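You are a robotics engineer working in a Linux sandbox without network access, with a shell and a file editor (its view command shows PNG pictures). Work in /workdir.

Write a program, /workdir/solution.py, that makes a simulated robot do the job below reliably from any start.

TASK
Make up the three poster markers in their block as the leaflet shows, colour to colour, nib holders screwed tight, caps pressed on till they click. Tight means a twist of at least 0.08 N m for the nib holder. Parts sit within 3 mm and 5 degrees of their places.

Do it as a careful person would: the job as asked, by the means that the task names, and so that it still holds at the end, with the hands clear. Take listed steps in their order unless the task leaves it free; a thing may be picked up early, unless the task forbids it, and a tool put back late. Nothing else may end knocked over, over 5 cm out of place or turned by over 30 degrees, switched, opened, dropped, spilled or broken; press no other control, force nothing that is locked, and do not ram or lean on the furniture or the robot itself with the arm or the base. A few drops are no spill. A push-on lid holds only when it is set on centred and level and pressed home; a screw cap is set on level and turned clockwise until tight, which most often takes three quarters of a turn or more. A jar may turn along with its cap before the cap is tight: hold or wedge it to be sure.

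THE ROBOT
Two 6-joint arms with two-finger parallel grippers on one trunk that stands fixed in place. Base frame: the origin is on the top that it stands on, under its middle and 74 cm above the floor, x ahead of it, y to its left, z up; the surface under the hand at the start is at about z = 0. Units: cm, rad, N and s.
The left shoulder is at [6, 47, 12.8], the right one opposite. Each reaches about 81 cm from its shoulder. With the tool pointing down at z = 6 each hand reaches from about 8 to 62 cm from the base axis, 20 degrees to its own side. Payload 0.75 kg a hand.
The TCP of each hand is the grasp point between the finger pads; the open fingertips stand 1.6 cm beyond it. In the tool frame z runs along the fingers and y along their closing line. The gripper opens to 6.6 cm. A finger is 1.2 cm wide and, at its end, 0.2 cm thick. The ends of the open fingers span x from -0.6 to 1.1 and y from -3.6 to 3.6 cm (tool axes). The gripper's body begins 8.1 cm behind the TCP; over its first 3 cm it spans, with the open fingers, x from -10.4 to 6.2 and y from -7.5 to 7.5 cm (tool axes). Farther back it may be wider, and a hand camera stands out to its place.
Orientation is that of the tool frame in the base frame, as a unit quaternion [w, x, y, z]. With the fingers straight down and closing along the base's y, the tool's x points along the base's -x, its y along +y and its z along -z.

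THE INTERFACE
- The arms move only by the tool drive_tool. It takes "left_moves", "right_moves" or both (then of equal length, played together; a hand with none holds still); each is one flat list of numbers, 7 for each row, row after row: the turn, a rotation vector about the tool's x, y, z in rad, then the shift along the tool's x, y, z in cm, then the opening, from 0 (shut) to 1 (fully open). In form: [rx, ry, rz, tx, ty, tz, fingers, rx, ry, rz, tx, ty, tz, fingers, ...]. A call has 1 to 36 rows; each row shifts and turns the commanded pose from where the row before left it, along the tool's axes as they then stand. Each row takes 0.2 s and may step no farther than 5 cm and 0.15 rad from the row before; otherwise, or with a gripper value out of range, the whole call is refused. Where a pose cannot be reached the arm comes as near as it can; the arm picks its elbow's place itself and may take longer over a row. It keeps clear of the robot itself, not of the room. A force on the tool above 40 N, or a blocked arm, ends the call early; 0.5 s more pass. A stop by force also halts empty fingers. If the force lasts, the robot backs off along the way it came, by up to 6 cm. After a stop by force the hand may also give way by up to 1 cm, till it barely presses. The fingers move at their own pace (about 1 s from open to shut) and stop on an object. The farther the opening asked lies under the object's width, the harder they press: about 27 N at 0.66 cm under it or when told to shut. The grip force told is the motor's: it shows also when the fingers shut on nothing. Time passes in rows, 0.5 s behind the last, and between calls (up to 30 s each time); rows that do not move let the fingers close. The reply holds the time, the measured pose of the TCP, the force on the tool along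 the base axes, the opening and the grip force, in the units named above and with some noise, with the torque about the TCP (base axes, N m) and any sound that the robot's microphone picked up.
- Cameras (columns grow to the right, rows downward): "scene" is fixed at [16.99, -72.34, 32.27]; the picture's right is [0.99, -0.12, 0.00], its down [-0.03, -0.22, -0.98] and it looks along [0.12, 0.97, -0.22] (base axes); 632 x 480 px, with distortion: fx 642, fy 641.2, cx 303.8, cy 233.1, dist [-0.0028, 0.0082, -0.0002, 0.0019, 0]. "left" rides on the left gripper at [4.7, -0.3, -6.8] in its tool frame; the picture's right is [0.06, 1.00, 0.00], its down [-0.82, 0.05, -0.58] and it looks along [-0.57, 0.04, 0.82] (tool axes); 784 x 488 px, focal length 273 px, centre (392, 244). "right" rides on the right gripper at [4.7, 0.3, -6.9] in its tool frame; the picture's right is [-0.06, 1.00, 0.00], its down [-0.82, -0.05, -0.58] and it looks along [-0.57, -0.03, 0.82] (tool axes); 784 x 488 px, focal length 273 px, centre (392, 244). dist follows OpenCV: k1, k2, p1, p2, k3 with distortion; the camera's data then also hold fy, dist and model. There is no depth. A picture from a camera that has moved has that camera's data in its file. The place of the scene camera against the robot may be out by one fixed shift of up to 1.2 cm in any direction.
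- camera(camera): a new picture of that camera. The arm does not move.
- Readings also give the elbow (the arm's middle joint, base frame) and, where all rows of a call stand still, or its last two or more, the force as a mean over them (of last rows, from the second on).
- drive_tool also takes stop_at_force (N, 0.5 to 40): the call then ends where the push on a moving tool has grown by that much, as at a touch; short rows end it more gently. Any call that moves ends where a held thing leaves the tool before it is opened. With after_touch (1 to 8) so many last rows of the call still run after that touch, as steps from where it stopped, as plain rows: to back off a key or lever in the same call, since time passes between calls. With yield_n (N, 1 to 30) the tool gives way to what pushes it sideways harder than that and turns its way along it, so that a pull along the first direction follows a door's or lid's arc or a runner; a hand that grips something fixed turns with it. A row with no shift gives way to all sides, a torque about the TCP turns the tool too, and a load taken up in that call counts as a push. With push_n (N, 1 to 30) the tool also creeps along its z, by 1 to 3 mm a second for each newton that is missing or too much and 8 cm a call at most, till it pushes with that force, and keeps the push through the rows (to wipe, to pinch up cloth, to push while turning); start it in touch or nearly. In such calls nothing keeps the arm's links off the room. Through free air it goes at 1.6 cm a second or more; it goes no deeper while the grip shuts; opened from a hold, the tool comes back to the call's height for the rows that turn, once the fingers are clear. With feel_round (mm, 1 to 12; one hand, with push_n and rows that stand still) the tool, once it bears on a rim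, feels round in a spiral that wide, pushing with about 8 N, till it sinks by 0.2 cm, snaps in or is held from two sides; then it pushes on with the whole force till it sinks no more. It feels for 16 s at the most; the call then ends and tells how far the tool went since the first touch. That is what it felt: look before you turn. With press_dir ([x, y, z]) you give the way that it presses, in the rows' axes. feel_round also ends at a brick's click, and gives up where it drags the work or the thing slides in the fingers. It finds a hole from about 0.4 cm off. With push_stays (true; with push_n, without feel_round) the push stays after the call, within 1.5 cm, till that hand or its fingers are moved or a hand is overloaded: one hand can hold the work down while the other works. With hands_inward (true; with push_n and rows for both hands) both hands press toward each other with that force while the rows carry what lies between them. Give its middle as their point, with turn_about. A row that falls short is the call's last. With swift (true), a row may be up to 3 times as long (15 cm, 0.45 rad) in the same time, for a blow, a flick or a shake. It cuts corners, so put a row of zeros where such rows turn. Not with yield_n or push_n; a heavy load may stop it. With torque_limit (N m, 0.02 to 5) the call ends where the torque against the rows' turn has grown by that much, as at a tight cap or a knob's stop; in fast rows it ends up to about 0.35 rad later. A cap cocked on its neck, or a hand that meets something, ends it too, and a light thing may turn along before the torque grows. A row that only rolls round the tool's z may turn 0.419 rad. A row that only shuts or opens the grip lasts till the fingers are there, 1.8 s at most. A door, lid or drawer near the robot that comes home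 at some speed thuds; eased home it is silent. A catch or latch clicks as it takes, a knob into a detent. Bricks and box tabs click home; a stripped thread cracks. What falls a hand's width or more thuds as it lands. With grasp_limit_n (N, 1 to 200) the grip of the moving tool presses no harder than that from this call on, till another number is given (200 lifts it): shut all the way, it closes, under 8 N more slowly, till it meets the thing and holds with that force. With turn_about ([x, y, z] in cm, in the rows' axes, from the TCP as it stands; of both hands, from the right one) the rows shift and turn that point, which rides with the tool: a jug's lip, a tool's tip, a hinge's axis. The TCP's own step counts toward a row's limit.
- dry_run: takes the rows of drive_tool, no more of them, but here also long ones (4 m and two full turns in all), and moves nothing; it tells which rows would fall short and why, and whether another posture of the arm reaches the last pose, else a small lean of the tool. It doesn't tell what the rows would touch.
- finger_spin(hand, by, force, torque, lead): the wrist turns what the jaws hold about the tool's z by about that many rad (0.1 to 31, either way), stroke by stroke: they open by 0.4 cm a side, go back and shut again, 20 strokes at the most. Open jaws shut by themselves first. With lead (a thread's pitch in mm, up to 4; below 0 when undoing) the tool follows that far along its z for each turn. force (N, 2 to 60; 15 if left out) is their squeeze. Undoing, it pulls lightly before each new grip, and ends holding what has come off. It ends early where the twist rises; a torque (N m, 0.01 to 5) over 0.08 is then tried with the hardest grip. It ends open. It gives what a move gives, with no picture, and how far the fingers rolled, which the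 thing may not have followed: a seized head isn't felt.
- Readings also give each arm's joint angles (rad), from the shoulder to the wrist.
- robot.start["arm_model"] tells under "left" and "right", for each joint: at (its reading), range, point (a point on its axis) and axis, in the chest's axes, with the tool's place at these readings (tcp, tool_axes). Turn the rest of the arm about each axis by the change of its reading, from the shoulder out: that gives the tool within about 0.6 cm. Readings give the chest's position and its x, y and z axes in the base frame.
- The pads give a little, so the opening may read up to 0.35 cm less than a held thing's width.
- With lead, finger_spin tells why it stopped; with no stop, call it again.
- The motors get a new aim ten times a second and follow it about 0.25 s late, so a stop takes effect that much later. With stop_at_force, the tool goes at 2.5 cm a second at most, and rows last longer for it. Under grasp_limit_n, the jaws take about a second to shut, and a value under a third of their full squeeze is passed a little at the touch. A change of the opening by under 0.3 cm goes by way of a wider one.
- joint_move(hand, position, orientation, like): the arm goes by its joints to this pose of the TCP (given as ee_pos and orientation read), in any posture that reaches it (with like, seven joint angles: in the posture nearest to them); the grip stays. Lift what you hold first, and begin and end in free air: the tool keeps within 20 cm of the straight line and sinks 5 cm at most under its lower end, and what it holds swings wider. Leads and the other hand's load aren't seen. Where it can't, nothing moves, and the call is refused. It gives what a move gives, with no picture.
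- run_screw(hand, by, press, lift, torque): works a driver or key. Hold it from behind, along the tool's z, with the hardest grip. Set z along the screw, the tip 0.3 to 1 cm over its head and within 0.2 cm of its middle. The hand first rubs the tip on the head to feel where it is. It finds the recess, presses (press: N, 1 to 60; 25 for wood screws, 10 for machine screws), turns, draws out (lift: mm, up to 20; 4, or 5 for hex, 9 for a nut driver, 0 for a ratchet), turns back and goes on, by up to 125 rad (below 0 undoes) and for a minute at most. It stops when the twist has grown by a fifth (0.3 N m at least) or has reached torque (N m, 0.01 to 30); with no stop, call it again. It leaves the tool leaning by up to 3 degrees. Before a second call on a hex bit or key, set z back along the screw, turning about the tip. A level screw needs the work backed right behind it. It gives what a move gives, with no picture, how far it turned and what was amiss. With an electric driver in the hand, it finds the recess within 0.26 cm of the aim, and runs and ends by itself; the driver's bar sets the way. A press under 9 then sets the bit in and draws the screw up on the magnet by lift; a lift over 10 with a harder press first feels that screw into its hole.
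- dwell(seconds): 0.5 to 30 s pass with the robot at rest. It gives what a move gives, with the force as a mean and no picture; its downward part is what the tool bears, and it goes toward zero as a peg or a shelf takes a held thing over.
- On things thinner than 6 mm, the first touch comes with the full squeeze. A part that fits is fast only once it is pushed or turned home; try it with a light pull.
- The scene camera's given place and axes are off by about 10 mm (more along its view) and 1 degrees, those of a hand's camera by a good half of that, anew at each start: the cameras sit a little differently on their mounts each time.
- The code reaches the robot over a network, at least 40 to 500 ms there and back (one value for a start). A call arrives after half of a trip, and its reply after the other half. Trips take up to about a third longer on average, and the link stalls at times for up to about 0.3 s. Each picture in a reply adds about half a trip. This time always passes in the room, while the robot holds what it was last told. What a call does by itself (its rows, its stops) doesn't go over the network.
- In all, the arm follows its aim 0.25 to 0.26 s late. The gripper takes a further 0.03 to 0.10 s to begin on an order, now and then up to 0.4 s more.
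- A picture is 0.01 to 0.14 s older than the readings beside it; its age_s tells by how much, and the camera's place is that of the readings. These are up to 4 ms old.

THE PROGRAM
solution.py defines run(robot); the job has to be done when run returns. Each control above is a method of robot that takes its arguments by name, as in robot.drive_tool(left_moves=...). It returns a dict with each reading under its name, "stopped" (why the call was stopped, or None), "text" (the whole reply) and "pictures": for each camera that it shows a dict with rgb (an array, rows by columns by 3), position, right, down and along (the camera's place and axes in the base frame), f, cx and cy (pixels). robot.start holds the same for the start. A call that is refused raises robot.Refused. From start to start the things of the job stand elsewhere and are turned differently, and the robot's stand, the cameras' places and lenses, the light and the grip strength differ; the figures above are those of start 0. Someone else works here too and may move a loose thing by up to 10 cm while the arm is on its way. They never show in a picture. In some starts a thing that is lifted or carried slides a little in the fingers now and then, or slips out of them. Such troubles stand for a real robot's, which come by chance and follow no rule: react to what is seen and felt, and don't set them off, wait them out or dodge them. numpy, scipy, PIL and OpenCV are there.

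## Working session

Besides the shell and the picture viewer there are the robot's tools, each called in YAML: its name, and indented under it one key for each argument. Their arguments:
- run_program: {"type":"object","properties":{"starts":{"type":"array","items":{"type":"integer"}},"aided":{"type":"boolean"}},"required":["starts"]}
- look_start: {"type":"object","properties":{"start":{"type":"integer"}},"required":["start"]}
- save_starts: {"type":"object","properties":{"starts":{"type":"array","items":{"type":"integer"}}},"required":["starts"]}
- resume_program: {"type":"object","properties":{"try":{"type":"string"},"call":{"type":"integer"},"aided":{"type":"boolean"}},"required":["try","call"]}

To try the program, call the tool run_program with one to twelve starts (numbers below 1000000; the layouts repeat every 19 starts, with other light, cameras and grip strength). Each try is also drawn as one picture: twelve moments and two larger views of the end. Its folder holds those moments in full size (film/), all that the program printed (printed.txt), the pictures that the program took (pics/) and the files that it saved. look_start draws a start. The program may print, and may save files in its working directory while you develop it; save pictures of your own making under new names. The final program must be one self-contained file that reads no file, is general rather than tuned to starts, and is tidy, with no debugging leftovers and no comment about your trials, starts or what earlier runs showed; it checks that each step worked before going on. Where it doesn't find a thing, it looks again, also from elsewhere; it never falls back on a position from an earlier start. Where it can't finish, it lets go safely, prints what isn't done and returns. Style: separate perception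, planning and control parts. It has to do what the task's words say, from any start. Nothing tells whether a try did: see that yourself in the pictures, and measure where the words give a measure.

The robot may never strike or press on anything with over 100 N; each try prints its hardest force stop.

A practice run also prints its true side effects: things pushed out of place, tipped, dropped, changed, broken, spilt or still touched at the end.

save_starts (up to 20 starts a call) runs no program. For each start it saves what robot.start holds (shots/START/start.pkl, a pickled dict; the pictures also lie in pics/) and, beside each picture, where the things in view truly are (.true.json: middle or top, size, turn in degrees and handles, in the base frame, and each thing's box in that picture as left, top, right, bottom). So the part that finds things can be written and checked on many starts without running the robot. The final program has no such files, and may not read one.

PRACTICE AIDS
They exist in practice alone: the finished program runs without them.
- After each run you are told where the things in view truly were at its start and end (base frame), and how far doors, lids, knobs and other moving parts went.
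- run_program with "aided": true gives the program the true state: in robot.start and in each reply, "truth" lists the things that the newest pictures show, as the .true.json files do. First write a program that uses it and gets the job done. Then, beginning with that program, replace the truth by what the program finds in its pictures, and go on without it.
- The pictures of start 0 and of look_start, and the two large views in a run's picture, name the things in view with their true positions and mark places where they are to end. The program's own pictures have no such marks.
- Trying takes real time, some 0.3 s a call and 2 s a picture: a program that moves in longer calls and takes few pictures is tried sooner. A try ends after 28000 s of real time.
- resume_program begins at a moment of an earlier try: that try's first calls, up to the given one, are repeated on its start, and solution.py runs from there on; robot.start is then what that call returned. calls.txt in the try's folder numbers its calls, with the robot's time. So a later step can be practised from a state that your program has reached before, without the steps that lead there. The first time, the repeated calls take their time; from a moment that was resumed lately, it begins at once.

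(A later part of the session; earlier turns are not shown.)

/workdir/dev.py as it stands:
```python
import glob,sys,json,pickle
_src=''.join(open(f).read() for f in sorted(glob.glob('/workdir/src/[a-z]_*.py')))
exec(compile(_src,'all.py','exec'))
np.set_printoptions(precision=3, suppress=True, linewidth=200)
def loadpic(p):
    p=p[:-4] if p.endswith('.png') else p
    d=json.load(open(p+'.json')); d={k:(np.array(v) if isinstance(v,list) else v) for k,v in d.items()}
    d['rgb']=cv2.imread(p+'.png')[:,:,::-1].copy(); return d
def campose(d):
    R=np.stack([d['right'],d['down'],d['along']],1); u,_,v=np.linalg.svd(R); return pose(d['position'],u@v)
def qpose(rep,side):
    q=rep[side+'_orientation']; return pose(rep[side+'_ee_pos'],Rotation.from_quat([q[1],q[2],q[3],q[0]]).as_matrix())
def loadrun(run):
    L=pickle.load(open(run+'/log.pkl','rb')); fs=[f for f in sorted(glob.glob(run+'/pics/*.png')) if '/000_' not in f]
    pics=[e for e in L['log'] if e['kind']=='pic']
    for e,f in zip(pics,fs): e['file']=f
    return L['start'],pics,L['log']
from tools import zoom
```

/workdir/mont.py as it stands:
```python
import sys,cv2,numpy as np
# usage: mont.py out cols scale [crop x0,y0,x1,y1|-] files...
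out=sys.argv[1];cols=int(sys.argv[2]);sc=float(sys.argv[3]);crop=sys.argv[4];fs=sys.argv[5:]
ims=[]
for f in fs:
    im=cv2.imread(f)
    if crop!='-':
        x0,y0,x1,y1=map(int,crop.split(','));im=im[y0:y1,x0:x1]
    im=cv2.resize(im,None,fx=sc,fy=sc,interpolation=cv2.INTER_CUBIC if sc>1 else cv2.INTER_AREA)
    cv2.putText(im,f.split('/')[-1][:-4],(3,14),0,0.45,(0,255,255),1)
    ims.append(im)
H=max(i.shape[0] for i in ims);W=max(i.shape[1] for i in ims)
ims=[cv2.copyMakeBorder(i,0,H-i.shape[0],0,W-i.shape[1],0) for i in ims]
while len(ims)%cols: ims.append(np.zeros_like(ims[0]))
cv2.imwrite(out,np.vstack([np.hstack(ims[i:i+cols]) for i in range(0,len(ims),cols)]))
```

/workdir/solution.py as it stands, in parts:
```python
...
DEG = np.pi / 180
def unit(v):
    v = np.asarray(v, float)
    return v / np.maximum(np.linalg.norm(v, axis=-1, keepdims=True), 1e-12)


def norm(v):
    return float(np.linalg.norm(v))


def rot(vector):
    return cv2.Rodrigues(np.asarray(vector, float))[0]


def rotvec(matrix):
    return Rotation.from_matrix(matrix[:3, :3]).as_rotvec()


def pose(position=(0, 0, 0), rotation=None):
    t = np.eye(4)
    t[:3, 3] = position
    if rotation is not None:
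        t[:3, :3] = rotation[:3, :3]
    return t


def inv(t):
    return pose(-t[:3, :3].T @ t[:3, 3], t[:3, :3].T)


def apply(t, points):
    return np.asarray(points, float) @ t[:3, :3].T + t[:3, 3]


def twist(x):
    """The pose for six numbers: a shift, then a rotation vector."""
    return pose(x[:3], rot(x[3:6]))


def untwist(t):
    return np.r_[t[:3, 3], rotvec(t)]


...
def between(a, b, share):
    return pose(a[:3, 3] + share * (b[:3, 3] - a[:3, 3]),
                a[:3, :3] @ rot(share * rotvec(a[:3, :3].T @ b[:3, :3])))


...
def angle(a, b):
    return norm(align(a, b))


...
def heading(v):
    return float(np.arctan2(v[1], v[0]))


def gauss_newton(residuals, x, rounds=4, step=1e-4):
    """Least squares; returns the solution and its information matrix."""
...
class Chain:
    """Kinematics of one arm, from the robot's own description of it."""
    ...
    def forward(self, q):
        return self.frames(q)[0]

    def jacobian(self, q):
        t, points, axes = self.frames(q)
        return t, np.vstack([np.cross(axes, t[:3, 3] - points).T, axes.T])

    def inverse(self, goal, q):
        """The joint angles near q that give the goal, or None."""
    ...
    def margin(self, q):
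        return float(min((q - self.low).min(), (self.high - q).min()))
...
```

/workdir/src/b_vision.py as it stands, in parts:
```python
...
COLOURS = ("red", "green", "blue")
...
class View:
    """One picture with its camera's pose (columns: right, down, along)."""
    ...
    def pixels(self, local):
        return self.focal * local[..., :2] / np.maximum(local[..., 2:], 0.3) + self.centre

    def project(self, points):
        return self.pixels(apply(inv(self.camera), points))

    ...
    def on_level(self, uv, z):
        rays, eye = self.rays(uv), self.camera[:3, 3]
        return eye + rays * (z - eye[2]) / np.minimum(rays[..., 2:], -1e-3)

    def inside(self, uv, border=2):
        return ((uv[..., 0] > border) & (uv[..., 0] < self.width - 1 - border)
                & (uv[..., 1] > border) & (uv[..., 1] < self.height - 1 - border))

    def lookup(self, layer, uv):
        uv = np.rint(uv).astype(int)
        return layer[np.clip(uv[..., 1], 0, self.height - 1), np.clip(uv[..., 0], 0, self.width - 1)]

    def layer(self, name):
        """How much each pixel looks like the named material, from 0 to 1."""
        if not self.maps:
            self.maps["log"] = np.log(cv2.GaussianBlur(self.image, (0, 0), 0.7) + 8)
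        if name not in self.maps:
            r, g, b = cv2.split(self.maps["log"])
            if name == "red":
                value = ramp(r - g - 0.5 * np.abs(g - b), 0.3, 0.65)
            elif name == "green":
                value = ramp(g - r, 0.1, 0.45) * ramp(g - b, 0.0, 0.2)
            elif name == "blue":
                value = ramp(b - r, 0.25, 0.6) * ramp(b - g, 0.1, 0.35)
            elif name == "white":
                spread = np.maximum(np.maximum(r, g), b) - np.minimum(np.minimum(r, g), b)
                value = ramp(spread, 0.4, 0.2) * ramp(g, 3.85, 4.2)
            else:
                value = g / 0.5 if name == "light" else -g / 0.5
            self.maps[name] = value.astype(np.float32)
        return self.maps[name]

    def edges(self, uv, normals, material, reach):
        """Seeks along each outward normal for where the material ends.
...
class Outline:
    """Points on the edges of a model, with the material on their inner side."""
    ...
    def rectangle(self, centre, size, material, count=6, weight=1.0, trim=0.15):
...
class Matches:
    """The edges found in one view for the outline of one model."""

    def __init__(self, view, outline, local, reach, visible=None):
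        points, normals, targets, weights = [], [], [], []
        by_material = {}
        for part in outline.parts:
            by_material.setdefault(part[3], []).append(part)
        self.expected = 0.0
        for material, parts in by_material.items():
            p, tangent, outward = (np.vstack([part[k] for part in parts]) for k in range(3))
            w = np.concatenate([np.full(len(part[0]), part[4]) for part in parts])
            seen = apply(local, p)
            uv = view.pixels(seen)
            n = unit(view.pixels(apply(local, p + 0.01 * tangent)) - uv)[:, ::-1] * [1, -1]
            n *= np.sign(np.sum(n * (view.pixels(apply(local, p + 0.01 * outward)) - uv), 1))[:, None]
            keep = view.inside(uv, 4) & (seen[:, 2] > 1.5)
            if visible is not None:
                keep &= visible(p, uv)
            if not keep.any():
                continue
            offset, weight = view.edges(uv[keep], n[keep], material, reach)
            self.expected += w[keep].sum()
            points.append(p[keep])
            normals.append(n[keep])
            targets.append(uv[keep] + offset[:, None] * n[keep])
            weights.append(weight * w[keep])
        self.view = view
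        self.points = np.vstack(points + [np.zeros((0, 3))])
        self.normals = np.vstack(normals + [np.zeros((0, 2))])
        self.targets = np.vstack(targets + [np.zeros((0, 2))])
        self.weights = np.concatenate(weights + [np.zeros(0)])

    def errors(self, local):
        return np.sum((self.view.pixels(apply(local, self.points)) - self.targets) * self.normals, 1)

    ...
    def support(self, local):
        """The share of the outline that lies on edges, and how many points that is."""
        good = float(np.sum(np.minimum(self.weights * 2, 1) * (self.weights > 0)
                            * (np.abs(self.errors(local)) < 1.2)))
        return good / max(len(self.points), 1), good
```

```bash
cd /workdir
cat > src/c_shapes.py <<'EOF'


# ======================================================================
# Perception: the shapes of the parts and of the fingers
# ======================================================================

BLOCK_SIZE = np.array([20.0, 8.0, 3.4])
SOCKET_PITCH, SOCKET_WIDTH, SOCKET_FLOOR = 6.2, 2.34, 0.6
TAG_Y, TAG_SIZE = -2.71, (2.81, 1.41)
FULL_OPENING = 6.6


def box_corners(low, high):
    return np.array([[x, y, z] for x in (low[0], high[0]) for y in (low[1], high[1])
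                     for z in (low[2], high[2])], float)


def tag_centre(slot):
    return np.array([slot * SOCKET_PITCH, TAG_Y, BLOCK_SIZE[2] + 0.04])


def block_outline(empty=(-1, 0, 1)):
    outline = Outline().rectangle(BLOCK_SIZE[2] * Z, BLOCK_SIZE[:2], "white", 20, 0.6, 0.04)
    for slot in (-1, 0, 1):
        outline.rectangle(tag_centre(slot), TAG_SIZE, "tint", 7)
        if slot in empty:
            outline.rectangle(np.array([slot * SOCKET_PITCH, 0, BLOCK_SIZE[2]]), (SOCKET_WIDTH,) * 2, "dark")
    return outline


def finger_outline(width):
    """The three straight edges that each finger shows to its camera, in the tool frame."""
    outline = Outline()
    for side in (-1, 1):
        def at(x, y, z):
            return np.array([x, side * (width / 2 + y), z])
        outline.line(at(-0.096, -0.014, 1.6), at(-1.935, 0.509, -3.507), -side * Y, "dark", 24, trim=0.04)
        outline.line(at(-0.096, -0.014, 1.6), at(0.906, -0.014, 1.604), -side * Y, "dark", 6, trim=0.2)
        outline.line(at(0.906, 0.165, 1.604), at(1.573, 1.63, -1.694), X, "dark", 20, trim=0.05)
    return outline


def finger_hulls(width):
    """Convex pieces that together cover the fingers, in the tool frame."""
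    tip = [[-0.1, 0, 1.6], [0.9, 0, 1.6], [0.9, 0.2, 1.6], [-0.1, 0.2, 1.6], [1.6, 0.3, -1.7], [1.6, 1.65, -1.7],
           [-1.95, 0.5, -3.5], [-1.95, 2.2, -3.5]]
    bow = [[1.6, 0.3, -1.7], [1.6, 1.65, -1.7], [-1.95, 0.5, -3.5], [-2.3, 0.6, -5.2], [-2.3, 2.6, -5.2],
           [2.0, 0.5, -3.2], [2.0, 2.3, -3.2], [2.7, 0.6, -4.3], [2.7, 2.4, -4.3], [2.7, 0.7, -5.4], [2.7, 2.6, -5.4]]
    return [(np.array(piece) + width / 2 * Y) * [1, side, 1] for piece in (tip, bow) for side in (-1, 1)]


class Turned:
    """A solid of revolution: (radius, height, material of the face that follows) from the bottom up."""

    def __init__(self, profile):
        self.profile = profile
        self.r, self.z = np.array([p[:2] for p in profile], float).T
        self.height, self.radius = self.z.max(), self.r.max()

    def hulls(self):
        ring = np.linspace(0, 2 * np.pi, 16, endpoint=False)
        rings = [np.c_[r * np.cos(ring), r * np.sin(ring), np.full(16, z)] for r, z in zip(self.r, self.z)]
        return [np.vstack(pair) for pair in zip(rings, rings[1:])]

    def in_sight(self, points, eye):
        probes = points[:, None] + unit(eye - points)[:, None] * np.geomspace(0.12, 9, 22)[None, :, None]
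        limit = np.interp(probes[..., 2], self.z + 1e-6 * np.arange(len(self.z)), self.r, left=-1, right=-1)
        return ~(np.hypot(probes[..., 0], probes[..., 1]) < limit - 0.02).any(1)

    def outline(self, eye, colour, outline=None):
        """Adds the edges that an eye at this place in the solid's frame can see."""
        outline = outline or Outline()
        ring = np.linspace(0, 2 * np.pi, 28, endpoint=False) + heading(eye)
        radial = np.c_[np.cos(ring), np.sin(ring), 0 * ring]
        slopes = unit(np.c_[np.diff(self.r), np.diff(self.z)])
        materials = [colour if p[2] == "colour" else p[2] for p in self.profile[:-1]]

        def facing(face, points):
            normals = slopes[face, 1] * radial - slopes[face, 0] * Z
            return np.sum(normals * unit(eye - points), 1)

        def add(points, tangents, outward, material, keep):
            keep = keep & self.in_sight(points, eye)
            if material:
                outline.add(points[keep], tangents[keep], outward[keep], material)

        for k in range(1, len(self.r) - 1):
            points, tangents = self.r[k] * radial + self.z[k] * Z, np.cross(Z, radial)
            below, above = facing(k - 1, points), facing(k, points)
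            up, down = (s * (slopes[j, 0] * radial + slopes[j, 1] * Z) for s, j in ((1, k - 1), (-1, k)))
            if slopes[k - 1, 0] * slopes[k, 1] - slopes[k - 1, 1] * slopes[k, 0] > 0:
                add(points, tangents, up, materials[k - 1], (below > 0.1) & (above < 0))
                add(points, tangents, down, materials[k], (above > 0.1) & (below < 0))
            if materials[k - 1] != materials[k] and colour in materials[k - 1:k + 1]:
                add(points, tangents, up if materials[k - 1] == colour else down, colour, (below > 0.1) & (above > 0.1))
        for k, (dr, dz) in enumerate(slopes):
            length = np.hypot(self.r[k + 1] - self.r[k], self.z[k + 1] - self.z[k])
            cosine = (dz * self.r[k] + dr * (eye[2] - self.z[k])) / max(dz * np.hypot(*eye[:2]), 1e-9)
            if length < 0.25 or abs(cosine) > 0.98:
                continue
            count = int(np.clip(length / 0.25, 2, 24))
            share = (np.arange(count)[:, None] + 0.5) / count
            for turn in heading(eye) + np.arccos(cosine) * np.array([-1, 1]):
                out = np.array([np.cos(turn), np.sin(turn), 0])
                along = np.tile(dr * out + dz * Z, (count, 1))
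                add(self.r[k] * out + self.z[k] * Z + share * length * along, along,
                    np.tile(dz * out - dr * Z, (count, 1)), materials[k], np.ones(count, bool))
        return outline


class Barrel:
    """A square tube with rounded edges and a threaded neck on top."""

    def __init__(self, half, rounding, shoulder, neck):
        self.half, self.rounding, self.shoulder, self.neck = half, rounding, shoulder, neck
        self.height, self.radius = neck.height, half

    def hulls(self):
        return [box_corners((-self.half, -self.half, 0), (self.half, self.half, self.shoulder))] + self.neck.hulls()

    def outline(self, eye, colour, outline=None):
        outline = outline or Outline()
        middle = self.shoulder / 2 * Z
        core = np.array([self.half, self.half, self.shoulder / 2]) - self.rounding
        for k in range(3):
            along, u, v = np.roll(np.eye(3), -k, 0)
            for a, b in ((-1, -1), (-1, 1), (1, -1), (1, 1)):
                point = middle + (a * u + b * v) * core
                normal = unit(np.cross(along, eye - point))
                normal *= np.sign(normal @ (a * u + b * v))
                if a * (normal @ u) >= 0 and b * (normal @ v) >= 0:
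                    point = point + self.rounding * normal
                    outline.line(point - along * core, point + along * core, normal, colour,
                                 26 if k == 2 else 7, trim=0.02 if k == 2 else 0.05)
        if eye[2] > self.shoulder:
            self.neck.outline(eye, colour, outline)
        return outline


BARREL = Barrel(1.1, 0.25, 9.2, Turned([(0.85, 9.2, "white"), (0.85, 10.2, "white"), (0, 10.2, None)]))
CARTRIDGE = Turned([(0, 0, "colour"), (0.65, 0, "colour"), (0.65, 10.0, "white"), (0.65, 11.5, "white"), (0, 11.5, None)])
NIB_HOLDER = Turned([(0, 0, "colour"), (1.2, 0, "colour"), (1.2, 3.0, "colour"), (0.8, 3.0, "white"), (0.8, 3.8, "white"),
                     (0.4, 4.3, "colour"), (0.3, 5.3, "colour"), (0, 5.3, None)])
CAP = Turned([(0, 0, "colour"), (1.125, 0, "colour"), (1.125, 3.2, "colour"), (0, 3.2, None)])
SHAPES = {"barrel": BARREL, "cartridge": CARTRIDGE, "nib holder": NIB_HOLDER, "cap": CAP}
EOF
python3 - <<'EOF'
s=open('/workdir/src/b_vision.py').read()
s=s.replace('''            elif name == "white":''','''            elif name == "tint":
                value = np.max([self.layer(colour) for colour in COLOURS], 0)
            elif name == "white":''')
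s=s.replace('''    def layer(self, name):''','''    def cover(self, hulls, frame, margin=3):
        """The pixels behind convex pieces that are given in some frame."""
        mask = np.zeros((self.height, self.width), np.uint8)
        local = inv(self.camera) @ frame
        for hull in hulls:
            seen = apply(local, hull)
            if seen[:, 2].max() > 0.5:
                corners = cv2.convexHull(np.int32(np.clip(self.pixels(seen), -9000, 9000)))
                cv2.fillConvexPoly(mask, corners, 1)
                cv2.polylines(mask, [corners], True, 1, 2 * margin + 1)
        return mask > 0

    def blobs(self, mask, smallest):
        """The pixels of each connected region, as arrays of (column, row)."""
        count, labels, stats, _ = cv2.connectedComponentsWithStats(mask.astype(np.uint8))
        found = []
        for k in range(1, count):
            x, y, w, h, area = stats[k]
            if area >= smallest:
                found.append(np.argwhere(labels[y:y + h, x:x + w] == k)[:, ::-1] + [x, y])
        return found

    def layer(self, name):''')
s=s.replace("def __init__(self, view, outline, local, reach, visible=None):","def __init__(self, view, outline, local, reach, hidden=None):")
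s=s.replace('''            if visible is not None:
                keep &= visible(p, uv)
''','''            if hidden is not None:
                keep &= ~view.lookup(hidden, uv)
''')
s=s.replace('''        good = float(np.sum(np.minimum(self.weights * 2, 1) * (self.weights > 0)
                            * (np.abs(self.errors(local)) < 1.2)))
        return good / max(len(self.points), 1), good
''','''        good = float(np.sum(np.minimum(self.weights * 2, 1) * (np.abs(self.errors(local)) < 1.2)))
        return good / max(len(self.points), 1), good


class Fit:
    """Moves a model till its outline lies on the edges in one or more views.

    sights holds (view, hidden pixels or None); place(x) gives the model's pose in the views'
    frame; shape(eye, k) gives its outline for view k; spread is how far x may stray from zero.
    """

    def __init__(self, sights, place, shape, spread, reaches=(8, 5, 3, 2), x=None):
        spread = np.asarray(spread, float)
        eyes = [inv(view.camera) for view, _ in sights]
        x = np.zeros(len(spread)) if x is None else np.array(x, float)

        def match(reach):
            locals_ = [eye @ place(x) for eye in eyes]
            return [Matches(view, shape(inv(local)[:3, 3], k), local, reach, hidden)
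                    for k, ((view, hidden), local) in enumerate(zip(sights, locals_))]

        def residuals(y):
            at = place(y)
            return np.concatenate([w * m.errors(eye @ at) for w, m, eye in zip(weights, matches, eyes)] + [y / spread])

        for reach in reaches:
            matches = match(reach)
            for scale in (reach, reach / 2.5):
                weights = [np.sqrt(m.trust(eye @ place(x), scale)) / max(reach / 3, 0.6) for m, eye in zip(matches, eyes)]
                x, self.info = gauss_newton(residuals, x, 2)
        self.x, self.pose, self.matches = x, place(x), matches
        self.sigma = np.sqrt(np.diag(np.linalg.inv(self.info)))
        self.count = sum(m.support(eye @ self.pose)[1] for m, eye in zip(matches, eyes))
        self.share = self.count / max(sum(len(m.points) for m in matches), 1)
''').replace("        self.expected = 0.0\n","").replace("            self.expected += w[keep].sum()\n","")
open('/workdir/src/b_vision.py','w').write(s)
EOF
cat > src/d_finding.py <<'EOF'


# ======================================================================
# Perception: finding the fingers, the block and the parts in pictures
# ======================================================================

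def level_pose(x, y, yaw=0.0, z=0.0):
    return pose((x, y, z), rot(yaw * Z))


def fit_mount(pictures, given, near=None):
    """The camera's true pose on the tool, from (picture, finger opening) pairs."""
    sights = [(View(picture, np.eye(4)), None) for picture, _ in pictures]
    outlines = [finger_outline(width) for _, width in pictures]

    def attempt(x, reaches):
        return Fit(sights, lambda y: inv(given @ twist(y)), lambda eye, k: outlines[k],
                   [0.5, 0.5, 1.2, 0.012, 0.012, 0.012], reaches, x)

    best = None if near is None else attempt(untwist(inv(given) @ near), (4, 2))
    for shift in [(0, 0, 0)] + [(a, b, c) for c in (0, -1.2, 1.2) for a in (0, -0.6, 0.6) for b in (0.6, -0.6, 0)]:
        if best is not None and best.share > 0.88:
            break
        fit = attempt(np.r_[shift, 0, 0, 0], (24, 16, 10, 6, 3, 2))
        best = fit if best is None or fit.share > best.share else best
    return inv(best.pose), best.share


def fit_block(view, guess, hidden, empty=(-1, 0, 1), reaches=(9, 6, 4, 2, 2)):
    """The block's pose with all six freedoms, or None if too little of it shows."""
    outline = block_outline(empty)
    fit = Fit([(view, hidden)], lambda x: guess @ twist(x), lambda eye, k: outline,
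              [3, 3, 3, 0.15, 0.15, 0.15], reaches)
    upright = angle(fit.pose[:3, 2], Z) < 12 * DEG and abs(fit.pose[2, 3]) < 4.5
    return fit if upright and fit.count > 40 and fit.share > 0.65 else None


def find_tags(view, hidden):
    """Coloured patches of about a tag's size that lie on white."""
    tags = []
    for colour in COLOURS:
        for blob in view.blobs((view.layer(colour) > 0.5) & ~hidden, 14):
            centre = blob.mean(0)
            size = cv2.minAreaRect(np.float32(view.on_level(blob, BLOCK_SIZE[2])[:, :2]))[1]
            rim = cv2.convexHull(np.int32(blob))[:, 0] - centre
            rim = centre + rim + 3.5 * unit(rim)
            if 1.5 < max(size) < 4.4 and 0.6 < min(size) < 2.4 and view.lookup(view.layer("white"), rim).mean() > 0.45:
                tags.append((colour, centre))
    return tags


def find_block(view, hidden, empty=(-1, 0, 1), cover=None):
    """Searches the whole picture for the block; cover(pose) gives the pixels that its markers hide."""
    tags, eye, best = find_tags(view, hidden), view.camera[:3, 3], None
    for i, (colour_a, a) in enumerate(tags):
        for colour_b, b in tags[:i]:
            pa, pb = view.on_level(a, BLOCK_SIZE[2]), view.on_level(b, BLOCK_SIZE[2])
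            for slot_a, slot_b in ((-1, 0), (0, 1), (0, -1), (1, 0), (-1, 1), (1, -1)):
                scale = SOCKET_PITCH * abs(slot_b - slot_a) / max(norm(pb - pa), 1e-6)
                if colour_a == colour_b or not 0.78 < scale < 1.28:
                    continue
                rotation = rot(Z * heading((pb - pa) * (slot_b - slot_a)))
                guess = pose(eye + scale * (pa - eye) - rotation @ tag_centre(slot_a), rotation)
                fit = fit_block(view, guess, hidden | cover(guess) if cover else hidden, empty)
                if fit and (best is None or fit.count > best.count):
                    best = fit
                if best and best.share > 0.85 and best.count > 120:
                    return best
    return best


def read_tags(view, block, hidden):
    """The colour of each tag that shows, by slot."""
    seen = {}
    for slot in (-1, 0, 1):
        uv = view.project(apply(block, tag_centre(slot) + np.outer(np.linspace(-0.9, 0.9, 7), X)))
        uv = uv[view.inside(uv) & ~view.lookup(hidden, uv)]
        for colour in COLOURS:
            if len(uv) >= 4 and view.lookup(view.layer(colour), uv).mean() > 0.7:
                seen[slot] = colour
    return seen
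EOF
cat > src/g_arm.py <<'EOF'


# ======================================================================
# Control: one arm
# ======================================================================

JOINT_PLAY = np.array([0.17, 1.0, 0.42, 0.18, 0.3, 0.22]) * DEG
ROW_SHIFT, ROW_TURN, MAX_ROWS = 4.9, 0.147, 36


def read_pose(reply, side):
    w, x, y, z = reply[side + "_orientation"]
    return pose(reply[side + "_ee_pos"], Rotation.from_quat([x, y, z, w]).as_matrix())


def camera_pose(picture):
    u, _, v = np.linalg.svd(np.stack([picture["right"], picture["down"], picture["along"]], 1))
    return pose(picture["position"], u @ v)


class Arm:
    """Drives one arm in true coordinates.

    The joints read off by fixed offsets and lag their aim by some play. The offsets come from
    the calibration; the play, and the aim that the robot holds, are learnt from every move.
    """

    def __init__(self, robot, side):
        start = robot.start
        self.robot, self.side = robot, side
        self.chain = Chain(start["arm_model"][side], np.array(start["chest position"]))
        self.offsets, self.play = np.zeros(6), JOINT_PLAY.copy()
        self.read(start)
        self.aim = self.reading.copy()
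        self.opening = float(np.clip(self.width / FULL_OPENING, 0, 1))
        self.given_mount = inv(read_pose(start, side)) @ camera_pose(start["pictures"][side])
        self.mount = self.given_mount

    def read(self, reply):
        """Merges the joint readings with the finer reading of the tool's pose."""
        q = np.array(reply[self.side + "_joint angles"])[self.chain.used]
        tool, jac = self.chain.jacobian(q)
        read = read_pose(reply, self.side)
        weights = 1 / np.array([0.02, 0.02, 0.02, 0.0008, 0.0008, 0.0008])
        jac = weights[:, None] * jac
        error = weights * np.r_[read[:3, 3] - tool[:3, 3], rotvec(read @ inv(tool))]
        self.reading = q + np.linalg.solve(jac.T @ jac + np.eye(6) / 0.0006 ** 2, jac.T @ error)
        self.width = reply[self.side + "_gripper_width"]
        self.force = np.array(reply[self.side + "_wrist_force"])
        self.reply = reply

    @property
    def q(self):
        return self.reading + self.offsets

    @property
    def tool(self):
        return self.chain.forward(self.q)

    def send(self, aims, **options):
        """Plays a list of joint aims, a row each, split up where a row would be too long."""
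        rows, steps, last = [], [self.aim], self.chain.forward(self.aim)
        for aim in aims:
            step, first = untwist(inv(last) @ self.chain.forward(aim)), steps[-1]
            count = int(1.05 * max(norm(step[:3]) / ROW_SHIFT, norm(step[3:]) / ROW_TURN)) + 1
            for k in range(1, count + 1):
                steps.append(first + (aim - first) * k / count)
                here = self.chain.forward(steps[-1])
                step, last = untwist(inv(last) @ here), here
                rows.append([float(v) for v in (*step[3:], *step[:3], self.opening)])
        for k in range(0, len(rows), MAX_ROWS):
            chunk = [v for row in rows[k:k + MAX_ROWS] for v in row]
            self.read(self.robot.drive_tool(**{self.side + "_moves": chunk}, **options))
            self.aim = steps[min(k + MAX_ROWS, len(rows))]
            if self.reply["stopped"]:
                self.aim = self.reading.copy()
                return False
        return True

    def follow(self, path, rest=True, learn=True, **options):
        """Takes the joints along a path of true angles, leading each by its play."""
        path = [q - self.offsets for q in path]
        aims, before, way = [], self.reading, np.zeros(6)
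        run = np.zeros(6)
        for q in path:
            step = q - before
            now = np.where(np.abs(step) > 0.01 * DEG, np.sign(step), way)
            run = np.where(now == way, run, 0) + np.abs(step)
            aims.append(q + now * self.play)
            before, way = q, now
        done = self.send(aims + ([aims[-1], aims[-1], path[-1]] if rest else []), **options)
        if done and learn:
            short = path[-1] - self.reading
            moved = run > 0.25 * DEG
            self.aim = self.aim - np.where(moved, 0.5, 0.3) * np.clip(short, -2 * DEG, 2 * DEG)
            self.play = np.clip(self.play + 0.15 * moved * way * short, 0.4 * JOINT_PLAY, 1.8 * JOINT_PLAY)
        return done

    def line(self, goal, step=3.0, turn=0.1, start=None):
        """Joint angles along the straight way to a pose, or None if the arm cannot follow it."""
        q = self.q if start is None else start
        here, path = self.chain.forward(q), []
        gap = untwist(inv(here) @ goal)
        count = int(max(norm(gap[:3]) / step, norm(gap[3:]) / turn)) + 1
        for k in range(1, count + 1):
            q = self.chain.inverse(between(here, goal, k / count), q)
            if q is None or self.chain.margin(q - self.offsets) < 0.02:
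                return None
            path.append(q)
        return path

    def grip(self, width, rows=1, **options):
        self.opening = float(np.clip(width / FULL_OPENING, 0, 1))
        return self.send([self.aim] * rows, **options)

    def picture(self):
        return self.robot.camera(camera=self.side)["pictures"][self.side]


def calibrate(arms, sightings, block):
    """Joint offsets of both arms and the block's pose, from the block as their cameras saw it.

    A sighting is (arm, joint reading, block in the camera's frame, its covariance).
    """
    spread = np.r_[np.tile(np.array([1.5, 0.4, 0.5, 2.5, 2.0, 4.0]) * DEG, 2), 30, 30, 1]
    slack = np.diag([0.08, 0.08, 0.06, 0.003, 0.003, 0.002]) ** 2
    whiten = [np.linalg.inv(np.linalg.cholesky(4 * covariance + slack)) for *_, covariance in sightings]

    def residuals(x):
        place, out = block @ level_pose(*x[12:]), [x / spread]
        for (arm, reading, local, _), w, t in zip(sightings, whiten, trust):
            k = 6 * arms.index(arm)
            out.append(t * w @ untwist(inv(place) @ arm.chain.forward(reading + x[k:k + 6]) @ arm.mount @ local))
        return np.concatenate(out)

    x, trust = np.r_[arms[0].offsets, arms[1].offsets, 0, 0, 0], np.ones(len(sightings))
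    for _ in range(2):
        x, _ = gauss_newton(residuals, x, 3)
        misfit = np.linalg.norm(residuals(x)[15:].reshape(-1, 6), axis=1) / trust
        trust = 1 / np.sqrt(1 + (misfit / 5) ** 2)
    arms[0].offsets, arms[1].offsets = x[:6], x[6:12]
    return block @ level_pose(*x[12:]), misfit
EOF
cat > exp/common.py <<'EOF'

import pickle
np.set_printoptions(precision=2, suppress=True, linewidth=200)
LOG=[]; TXT=open('log.txt','w')
def say(*a): print(*a,file=TXT,flush=True)
DOWN=np.diag([-1.,1,-1])
def tool_pose(p,yaw=0,tilt=0):
    return pose(p,rot(Z*yaw*DEG)@rot(-Y*tilt*DEG)@DOWN)
def go(arm,T,n=1,step=3.0,tol=.1):
    for k in range(n):
        path=arm.line(T,step); assert path is not None,('unreachable',T)
        a0=arm.aim.copy();r0=arm.reading.copy();pl=arm.play.copy()
        arm.follow(path)
        e=arm.tool[:3,3]-T[:3,3]
        LOG.append(dict(kind='move',side=arm.side,path=np.array(path)-arm.offsets,a0=a0,r0=r0,r1=arm.reading.copy(),play=pl))
        say(arm.side,'go',k,T[:3,3],'err',e,rotvec(arm.tool@inv(T))/DEG,'play',arm.play/DEG,'F',arm.force,arm.reply['stopped'] or '')
        if norm(e)<tol: break
def look(arm,tag=''):
    p=arm.picture(); v=View(p,arm.tool@arm.mount); v.hidden=v.cover(finger_hulls(arm.width),arm.tool); v.picture=p
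    LOG.append(dict(kind='pic',tag=tag,cam=arm.side,camera=v.camera,tool=arm.tool,mount=arm.mount,width=arm.width,reading=arm.reading.copy(),offsets=arm.offsets.copy(),tools={a.side:a.tool for a in ARMS}))
    return v
def things(robot,name): return [t for t in robot.start['truth'] if t['name']==name]
def dump(robot,**kw): pickle.dump(dict(log=LOG,start={k:v for k,v in robot.start.items() if k!='pictures'},**kw),open('log.pkl','wb'))
ARMS=[]
def setup(robot):
    L,R=Arm(robot,'left'),Arm(robot,'right'); ARMS[:]=[L,R]
    b=things(robot,'marker block')[0]; B=level_pose(*b['centre'][:2],b['yaw']*DEG); S=[]
    go(R,tool_pose([25,-40,28]))
    for a,sg in((L,1),(R,-1)):
        pics=[(robot.start['pictures'][a.side],robot.start[a.side+'_gripper_width'])]
        a.mount,sh=fit_mount(pics,a.given_mount)
        u=unit((B[:3,3]-a.chain.shoulder)*[1,1,0]); h=heading(u)/DEG
        for d,z,yaw,w in((4,24,0,6.6),(6,20,35,3.0),(7,18,-35,6.6)):
            a.opening=w/6.6
            go(a,tool_pose(B[:3,3]-u*d+Z*z,h+yaw))
            v=look(a,'cal'); pics.append((v.picture,a.width)); f=find_block(v,v.hidden)
            if f: S.append((a,a.reading.copy(),inv(v.camera)@f.pose,np.linalg.inv(f.info)))
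            say('block',f and (f.share,f.count,f.sigma))
        a.mount,sh=fit_mount(pics,a.given_mount,a.mount); say('mount',sh,untwist(inv(a.given_mount)@a.mount))
        go(a,tool_pose([25,40*sg,28]))
    B2,mis=calibrate([L,R],S,B); say('block',B2[:3,3],heading(B2[:3,0])/DEG,'true',b['centre'],b['yaw'],'mis',mis,L.offsets/DEG,R.offsets/DEG)
    return L,R,B2
EOF
cat > exp/e5.py <<'EOF'
def run(robot):
    L,R,B=setup(robot)
    def side(a,p,h,dist,z,tilt,tag):
        u=np.array([np.cos(h*DEG),np.sin(h*DEG),0]); T=tool_pose(np.array([p[0],p[1],z])-u*dist,h,tilt)
        go(a,pose(T[:3,3]+Z*(18-z),T)); go(a,T,2); look(a,tag); go(a,pose(T[:3,3]+Z*(18-z),T))
    side(R,[23.2,-9.0],80,2.5,5,40,'nib')
    side(R,[23.2,-9.0],100,0,8,20,'nib')
    side(R,[26.3,-23.6],70,2.5,3.5,35,'cap')
    side(R,[32.7,-10.2],10,3,11,50,'cart')
    go(R,tool_pose([25,-5,25],90,0))
    go(R,tool_pose([25,-5,22],0,0))
    side(L,[25.8,22.0],-84,1.5,5,30,'barrel')
    go(L,tool_pose([25,20,25],-90,55)); look(L,'gripper')
    go(L,tool_pose([25,15,32],-90,55)); look(L,'gripper')
    go(L,tool_pose([25,25,25],-90,55))
    go(R,tool_pose([25,-5,22],90,0)); look(L,'gripper')
    dump(robot)
EOF
cat > build.sh <<'EOF'
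#!/bin/bash
cd /workdir; cat src/[a-z]_*.py "$@" > solution.py
EOF
chmod +x build.sh; ./build.sh exp/common.py exp/e5.py
```

```text
(no output)
```

run_program:
  starts: [26]
  aided: true

```text
start 26: the program crashed; ended at 20 s after 8 calls; force stops 0; side effects: none; picture: runs/007_start26/film.png
truly, at the start (base frame, cm): marker block middle [22.8, 8.2, 1.7], turned -83.0 degrees; marker barrel middle [20.0, 33.6, 1.1], turned -115.0 degrees; ink cartridge middle [33.1, -14.7, 6.4], turned -86.0 degrees; marker barrel middle [25.8, 22.0, 1.1], turned -84.0 degrees; ink cartridge middle [33.4, -19.2, 6.4], turned -86.0 degrees; marker barrel middle [32.5, 28.4, 1.1], turned -102.0 degrees; ink cartridge middle [32.7, -10.2, 6.4], turned -86.0 degrees; nib holder middle [7.0, 9.7, 2.7], turned -151.0 degrees; marker cap middle [36.0, 3.3, 1.6], turned -167.0 degrees; nib holder middle [23.2, -8.9, 2.7], turned -66.0 degrees; marker cap middle [26.4, -23.6, 1.6], turned 154.0 degrees; nib holder middle [40.2, -19.2, 2.7], turned -16.0 degrees; marker cap middle [35.3, -1.2, 1.6], turned -9.0 degrees; marker leaflet middle [51.9, 16.7, 13.3], turned -95.0 degrees; cartridge holder middle [33.1, -14.7, 2.0], turned -86.0 degrees; memo cube middle [31.0, -32.0, 2.5], turned -94.0 degrees
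truly, at the end (base frame, cm): marker block middle [22.8, 8.2, 1.7], turned -83.0 degrees; marker barrel middle [20.0, 33.6, 1.1], turned -115.0 degrees; ink cartridge middle [33.1, -14.7, 6.4], turned -86.0 degrees; marker barrel middle [25.8, 22.0, 1.1], turned -84.0 degrees; ink cartridge middle [33.4, -19.2, 6.4], turned -86.0 degrees; marker barrel middle [32.5, 28.4, 1.1], turned -102.0 degrees; ink cartridge middle [32.7, -10.2, 6.4], turned -86.0 degrees; nib holder middle [7.0, 9.7, 2.7], turned -151.0 degrees; marker cap middle [36.0, 3.3, 1.6], turned -167.0 degrees; nib holder middle [23.2, -8.9, 2.7], turned -66.0 degrees; marker cap middle [26.4, -23.6, 1.6], turned 154.0 degrees; nib holder middle [40.2, -19.2, 2.7], turned -16.0 degrees; marker cap middle [35.3, -1.2, 1.6], turned -9.0 degrees; memo cube middle [21.0, -41.0, 2.5], turned -85.0 degrees; memo cube middle [30.5, -41.5, 2.5], turned -96.0 degrees; memo cube middle [21.5, -31.5, 2.5], turned -87.0 degrees
Traceback (most recent call last):
  File "solution.py", line 786, in run
    L,R,B=setup(robot)
          ~~~~~^^^^^^^
  File "solution.py", line 777, in setup
    go(a,tool_pose(B[:3,3]-u*d+Z*z,h+yaw))
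    ~~^^^^^^^^^^^^^^^^^^^^^^^^^^^^^^^^^^^^
  File "solution.py", line 753, in go
    path=arm.line(T,step); assert path is not None,('unreachable',T)
                                  ^^^^^^^^^^^^^^^^
AssertionError: ('unreachable', array([[-0.29, -0.96,  0.  , 21.64],
       [-0.96,  0.29,  0.  ,  4.37],
       [ 0.  ,  0.  , -1.  , 24.  ],
       [ 0.  ,  0.  ,  0.  ,  1.  ]]))
```

```bash
cd /workdir; R=$(ls -d runs/* | tail -1); cut -c1-175 $R/log.txt | head -42; P=$R/pics; python3 mont.py view/a.png 2 1 - $(ls $P/*.png | tail -8)
```

```text
right go 0 [ 25. -40.  28.] err [-0.29 -0.31  0.08] [ 0.55 -0.45  0.01] play [0.07 0.84 0.34 0.18 0.32 0.09] F [-2.   0.5 -0.6] 
left go 0 [21.21 11.87 24.  ] err [-0.01  0.03 -0.27] [ 0.77 -0.1  -0.01] play [0.14 1.   0.42 0.18 0.26 0.25] F [ 1.1 -1.  -0.1] 
block (1.0, 191.0, array([0.02, 0.04, 0.04, 0.01, 0.  , 0.  ]))
left go 0 [20.42 13.71 20.  ] err [ 0.02 -0.04 -0.05] [ 0.05 -0.34  0.14] play [0.14 1.01 0.42 0.23 0.23 0.19] F [ 1.1 -2.6  2.2] 
block (1.0, 146.0, array([0.03, 0.03, 0.03, 0.01, 0.01, 0.  ]))
left go 0 [20.02 14.62 18.  ] err [-0.03  0.07  0.08] [-0.16 -0.24 -0.2 ] play [0.14 0.96 0.38 0.25 0.21 0.18] F [-2.4  4.5 -3.2] 
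block (1.0, 187.0, array([0.02, 0.03, 0.03, 0.01, 0.  , 0.  ]))
mount 0.9295395091176033 [ 0.3  -0.04  1.42 -0.01  0.02  0.02]
left go 0 [25. 40. 28.] err [-0.09  0.13  0.03] [-0.84 -0.11  0.05] play [0.07 0.88 0.42 0.25 0.24 0.3 ] F [1.4 1.1 1.2] 
```

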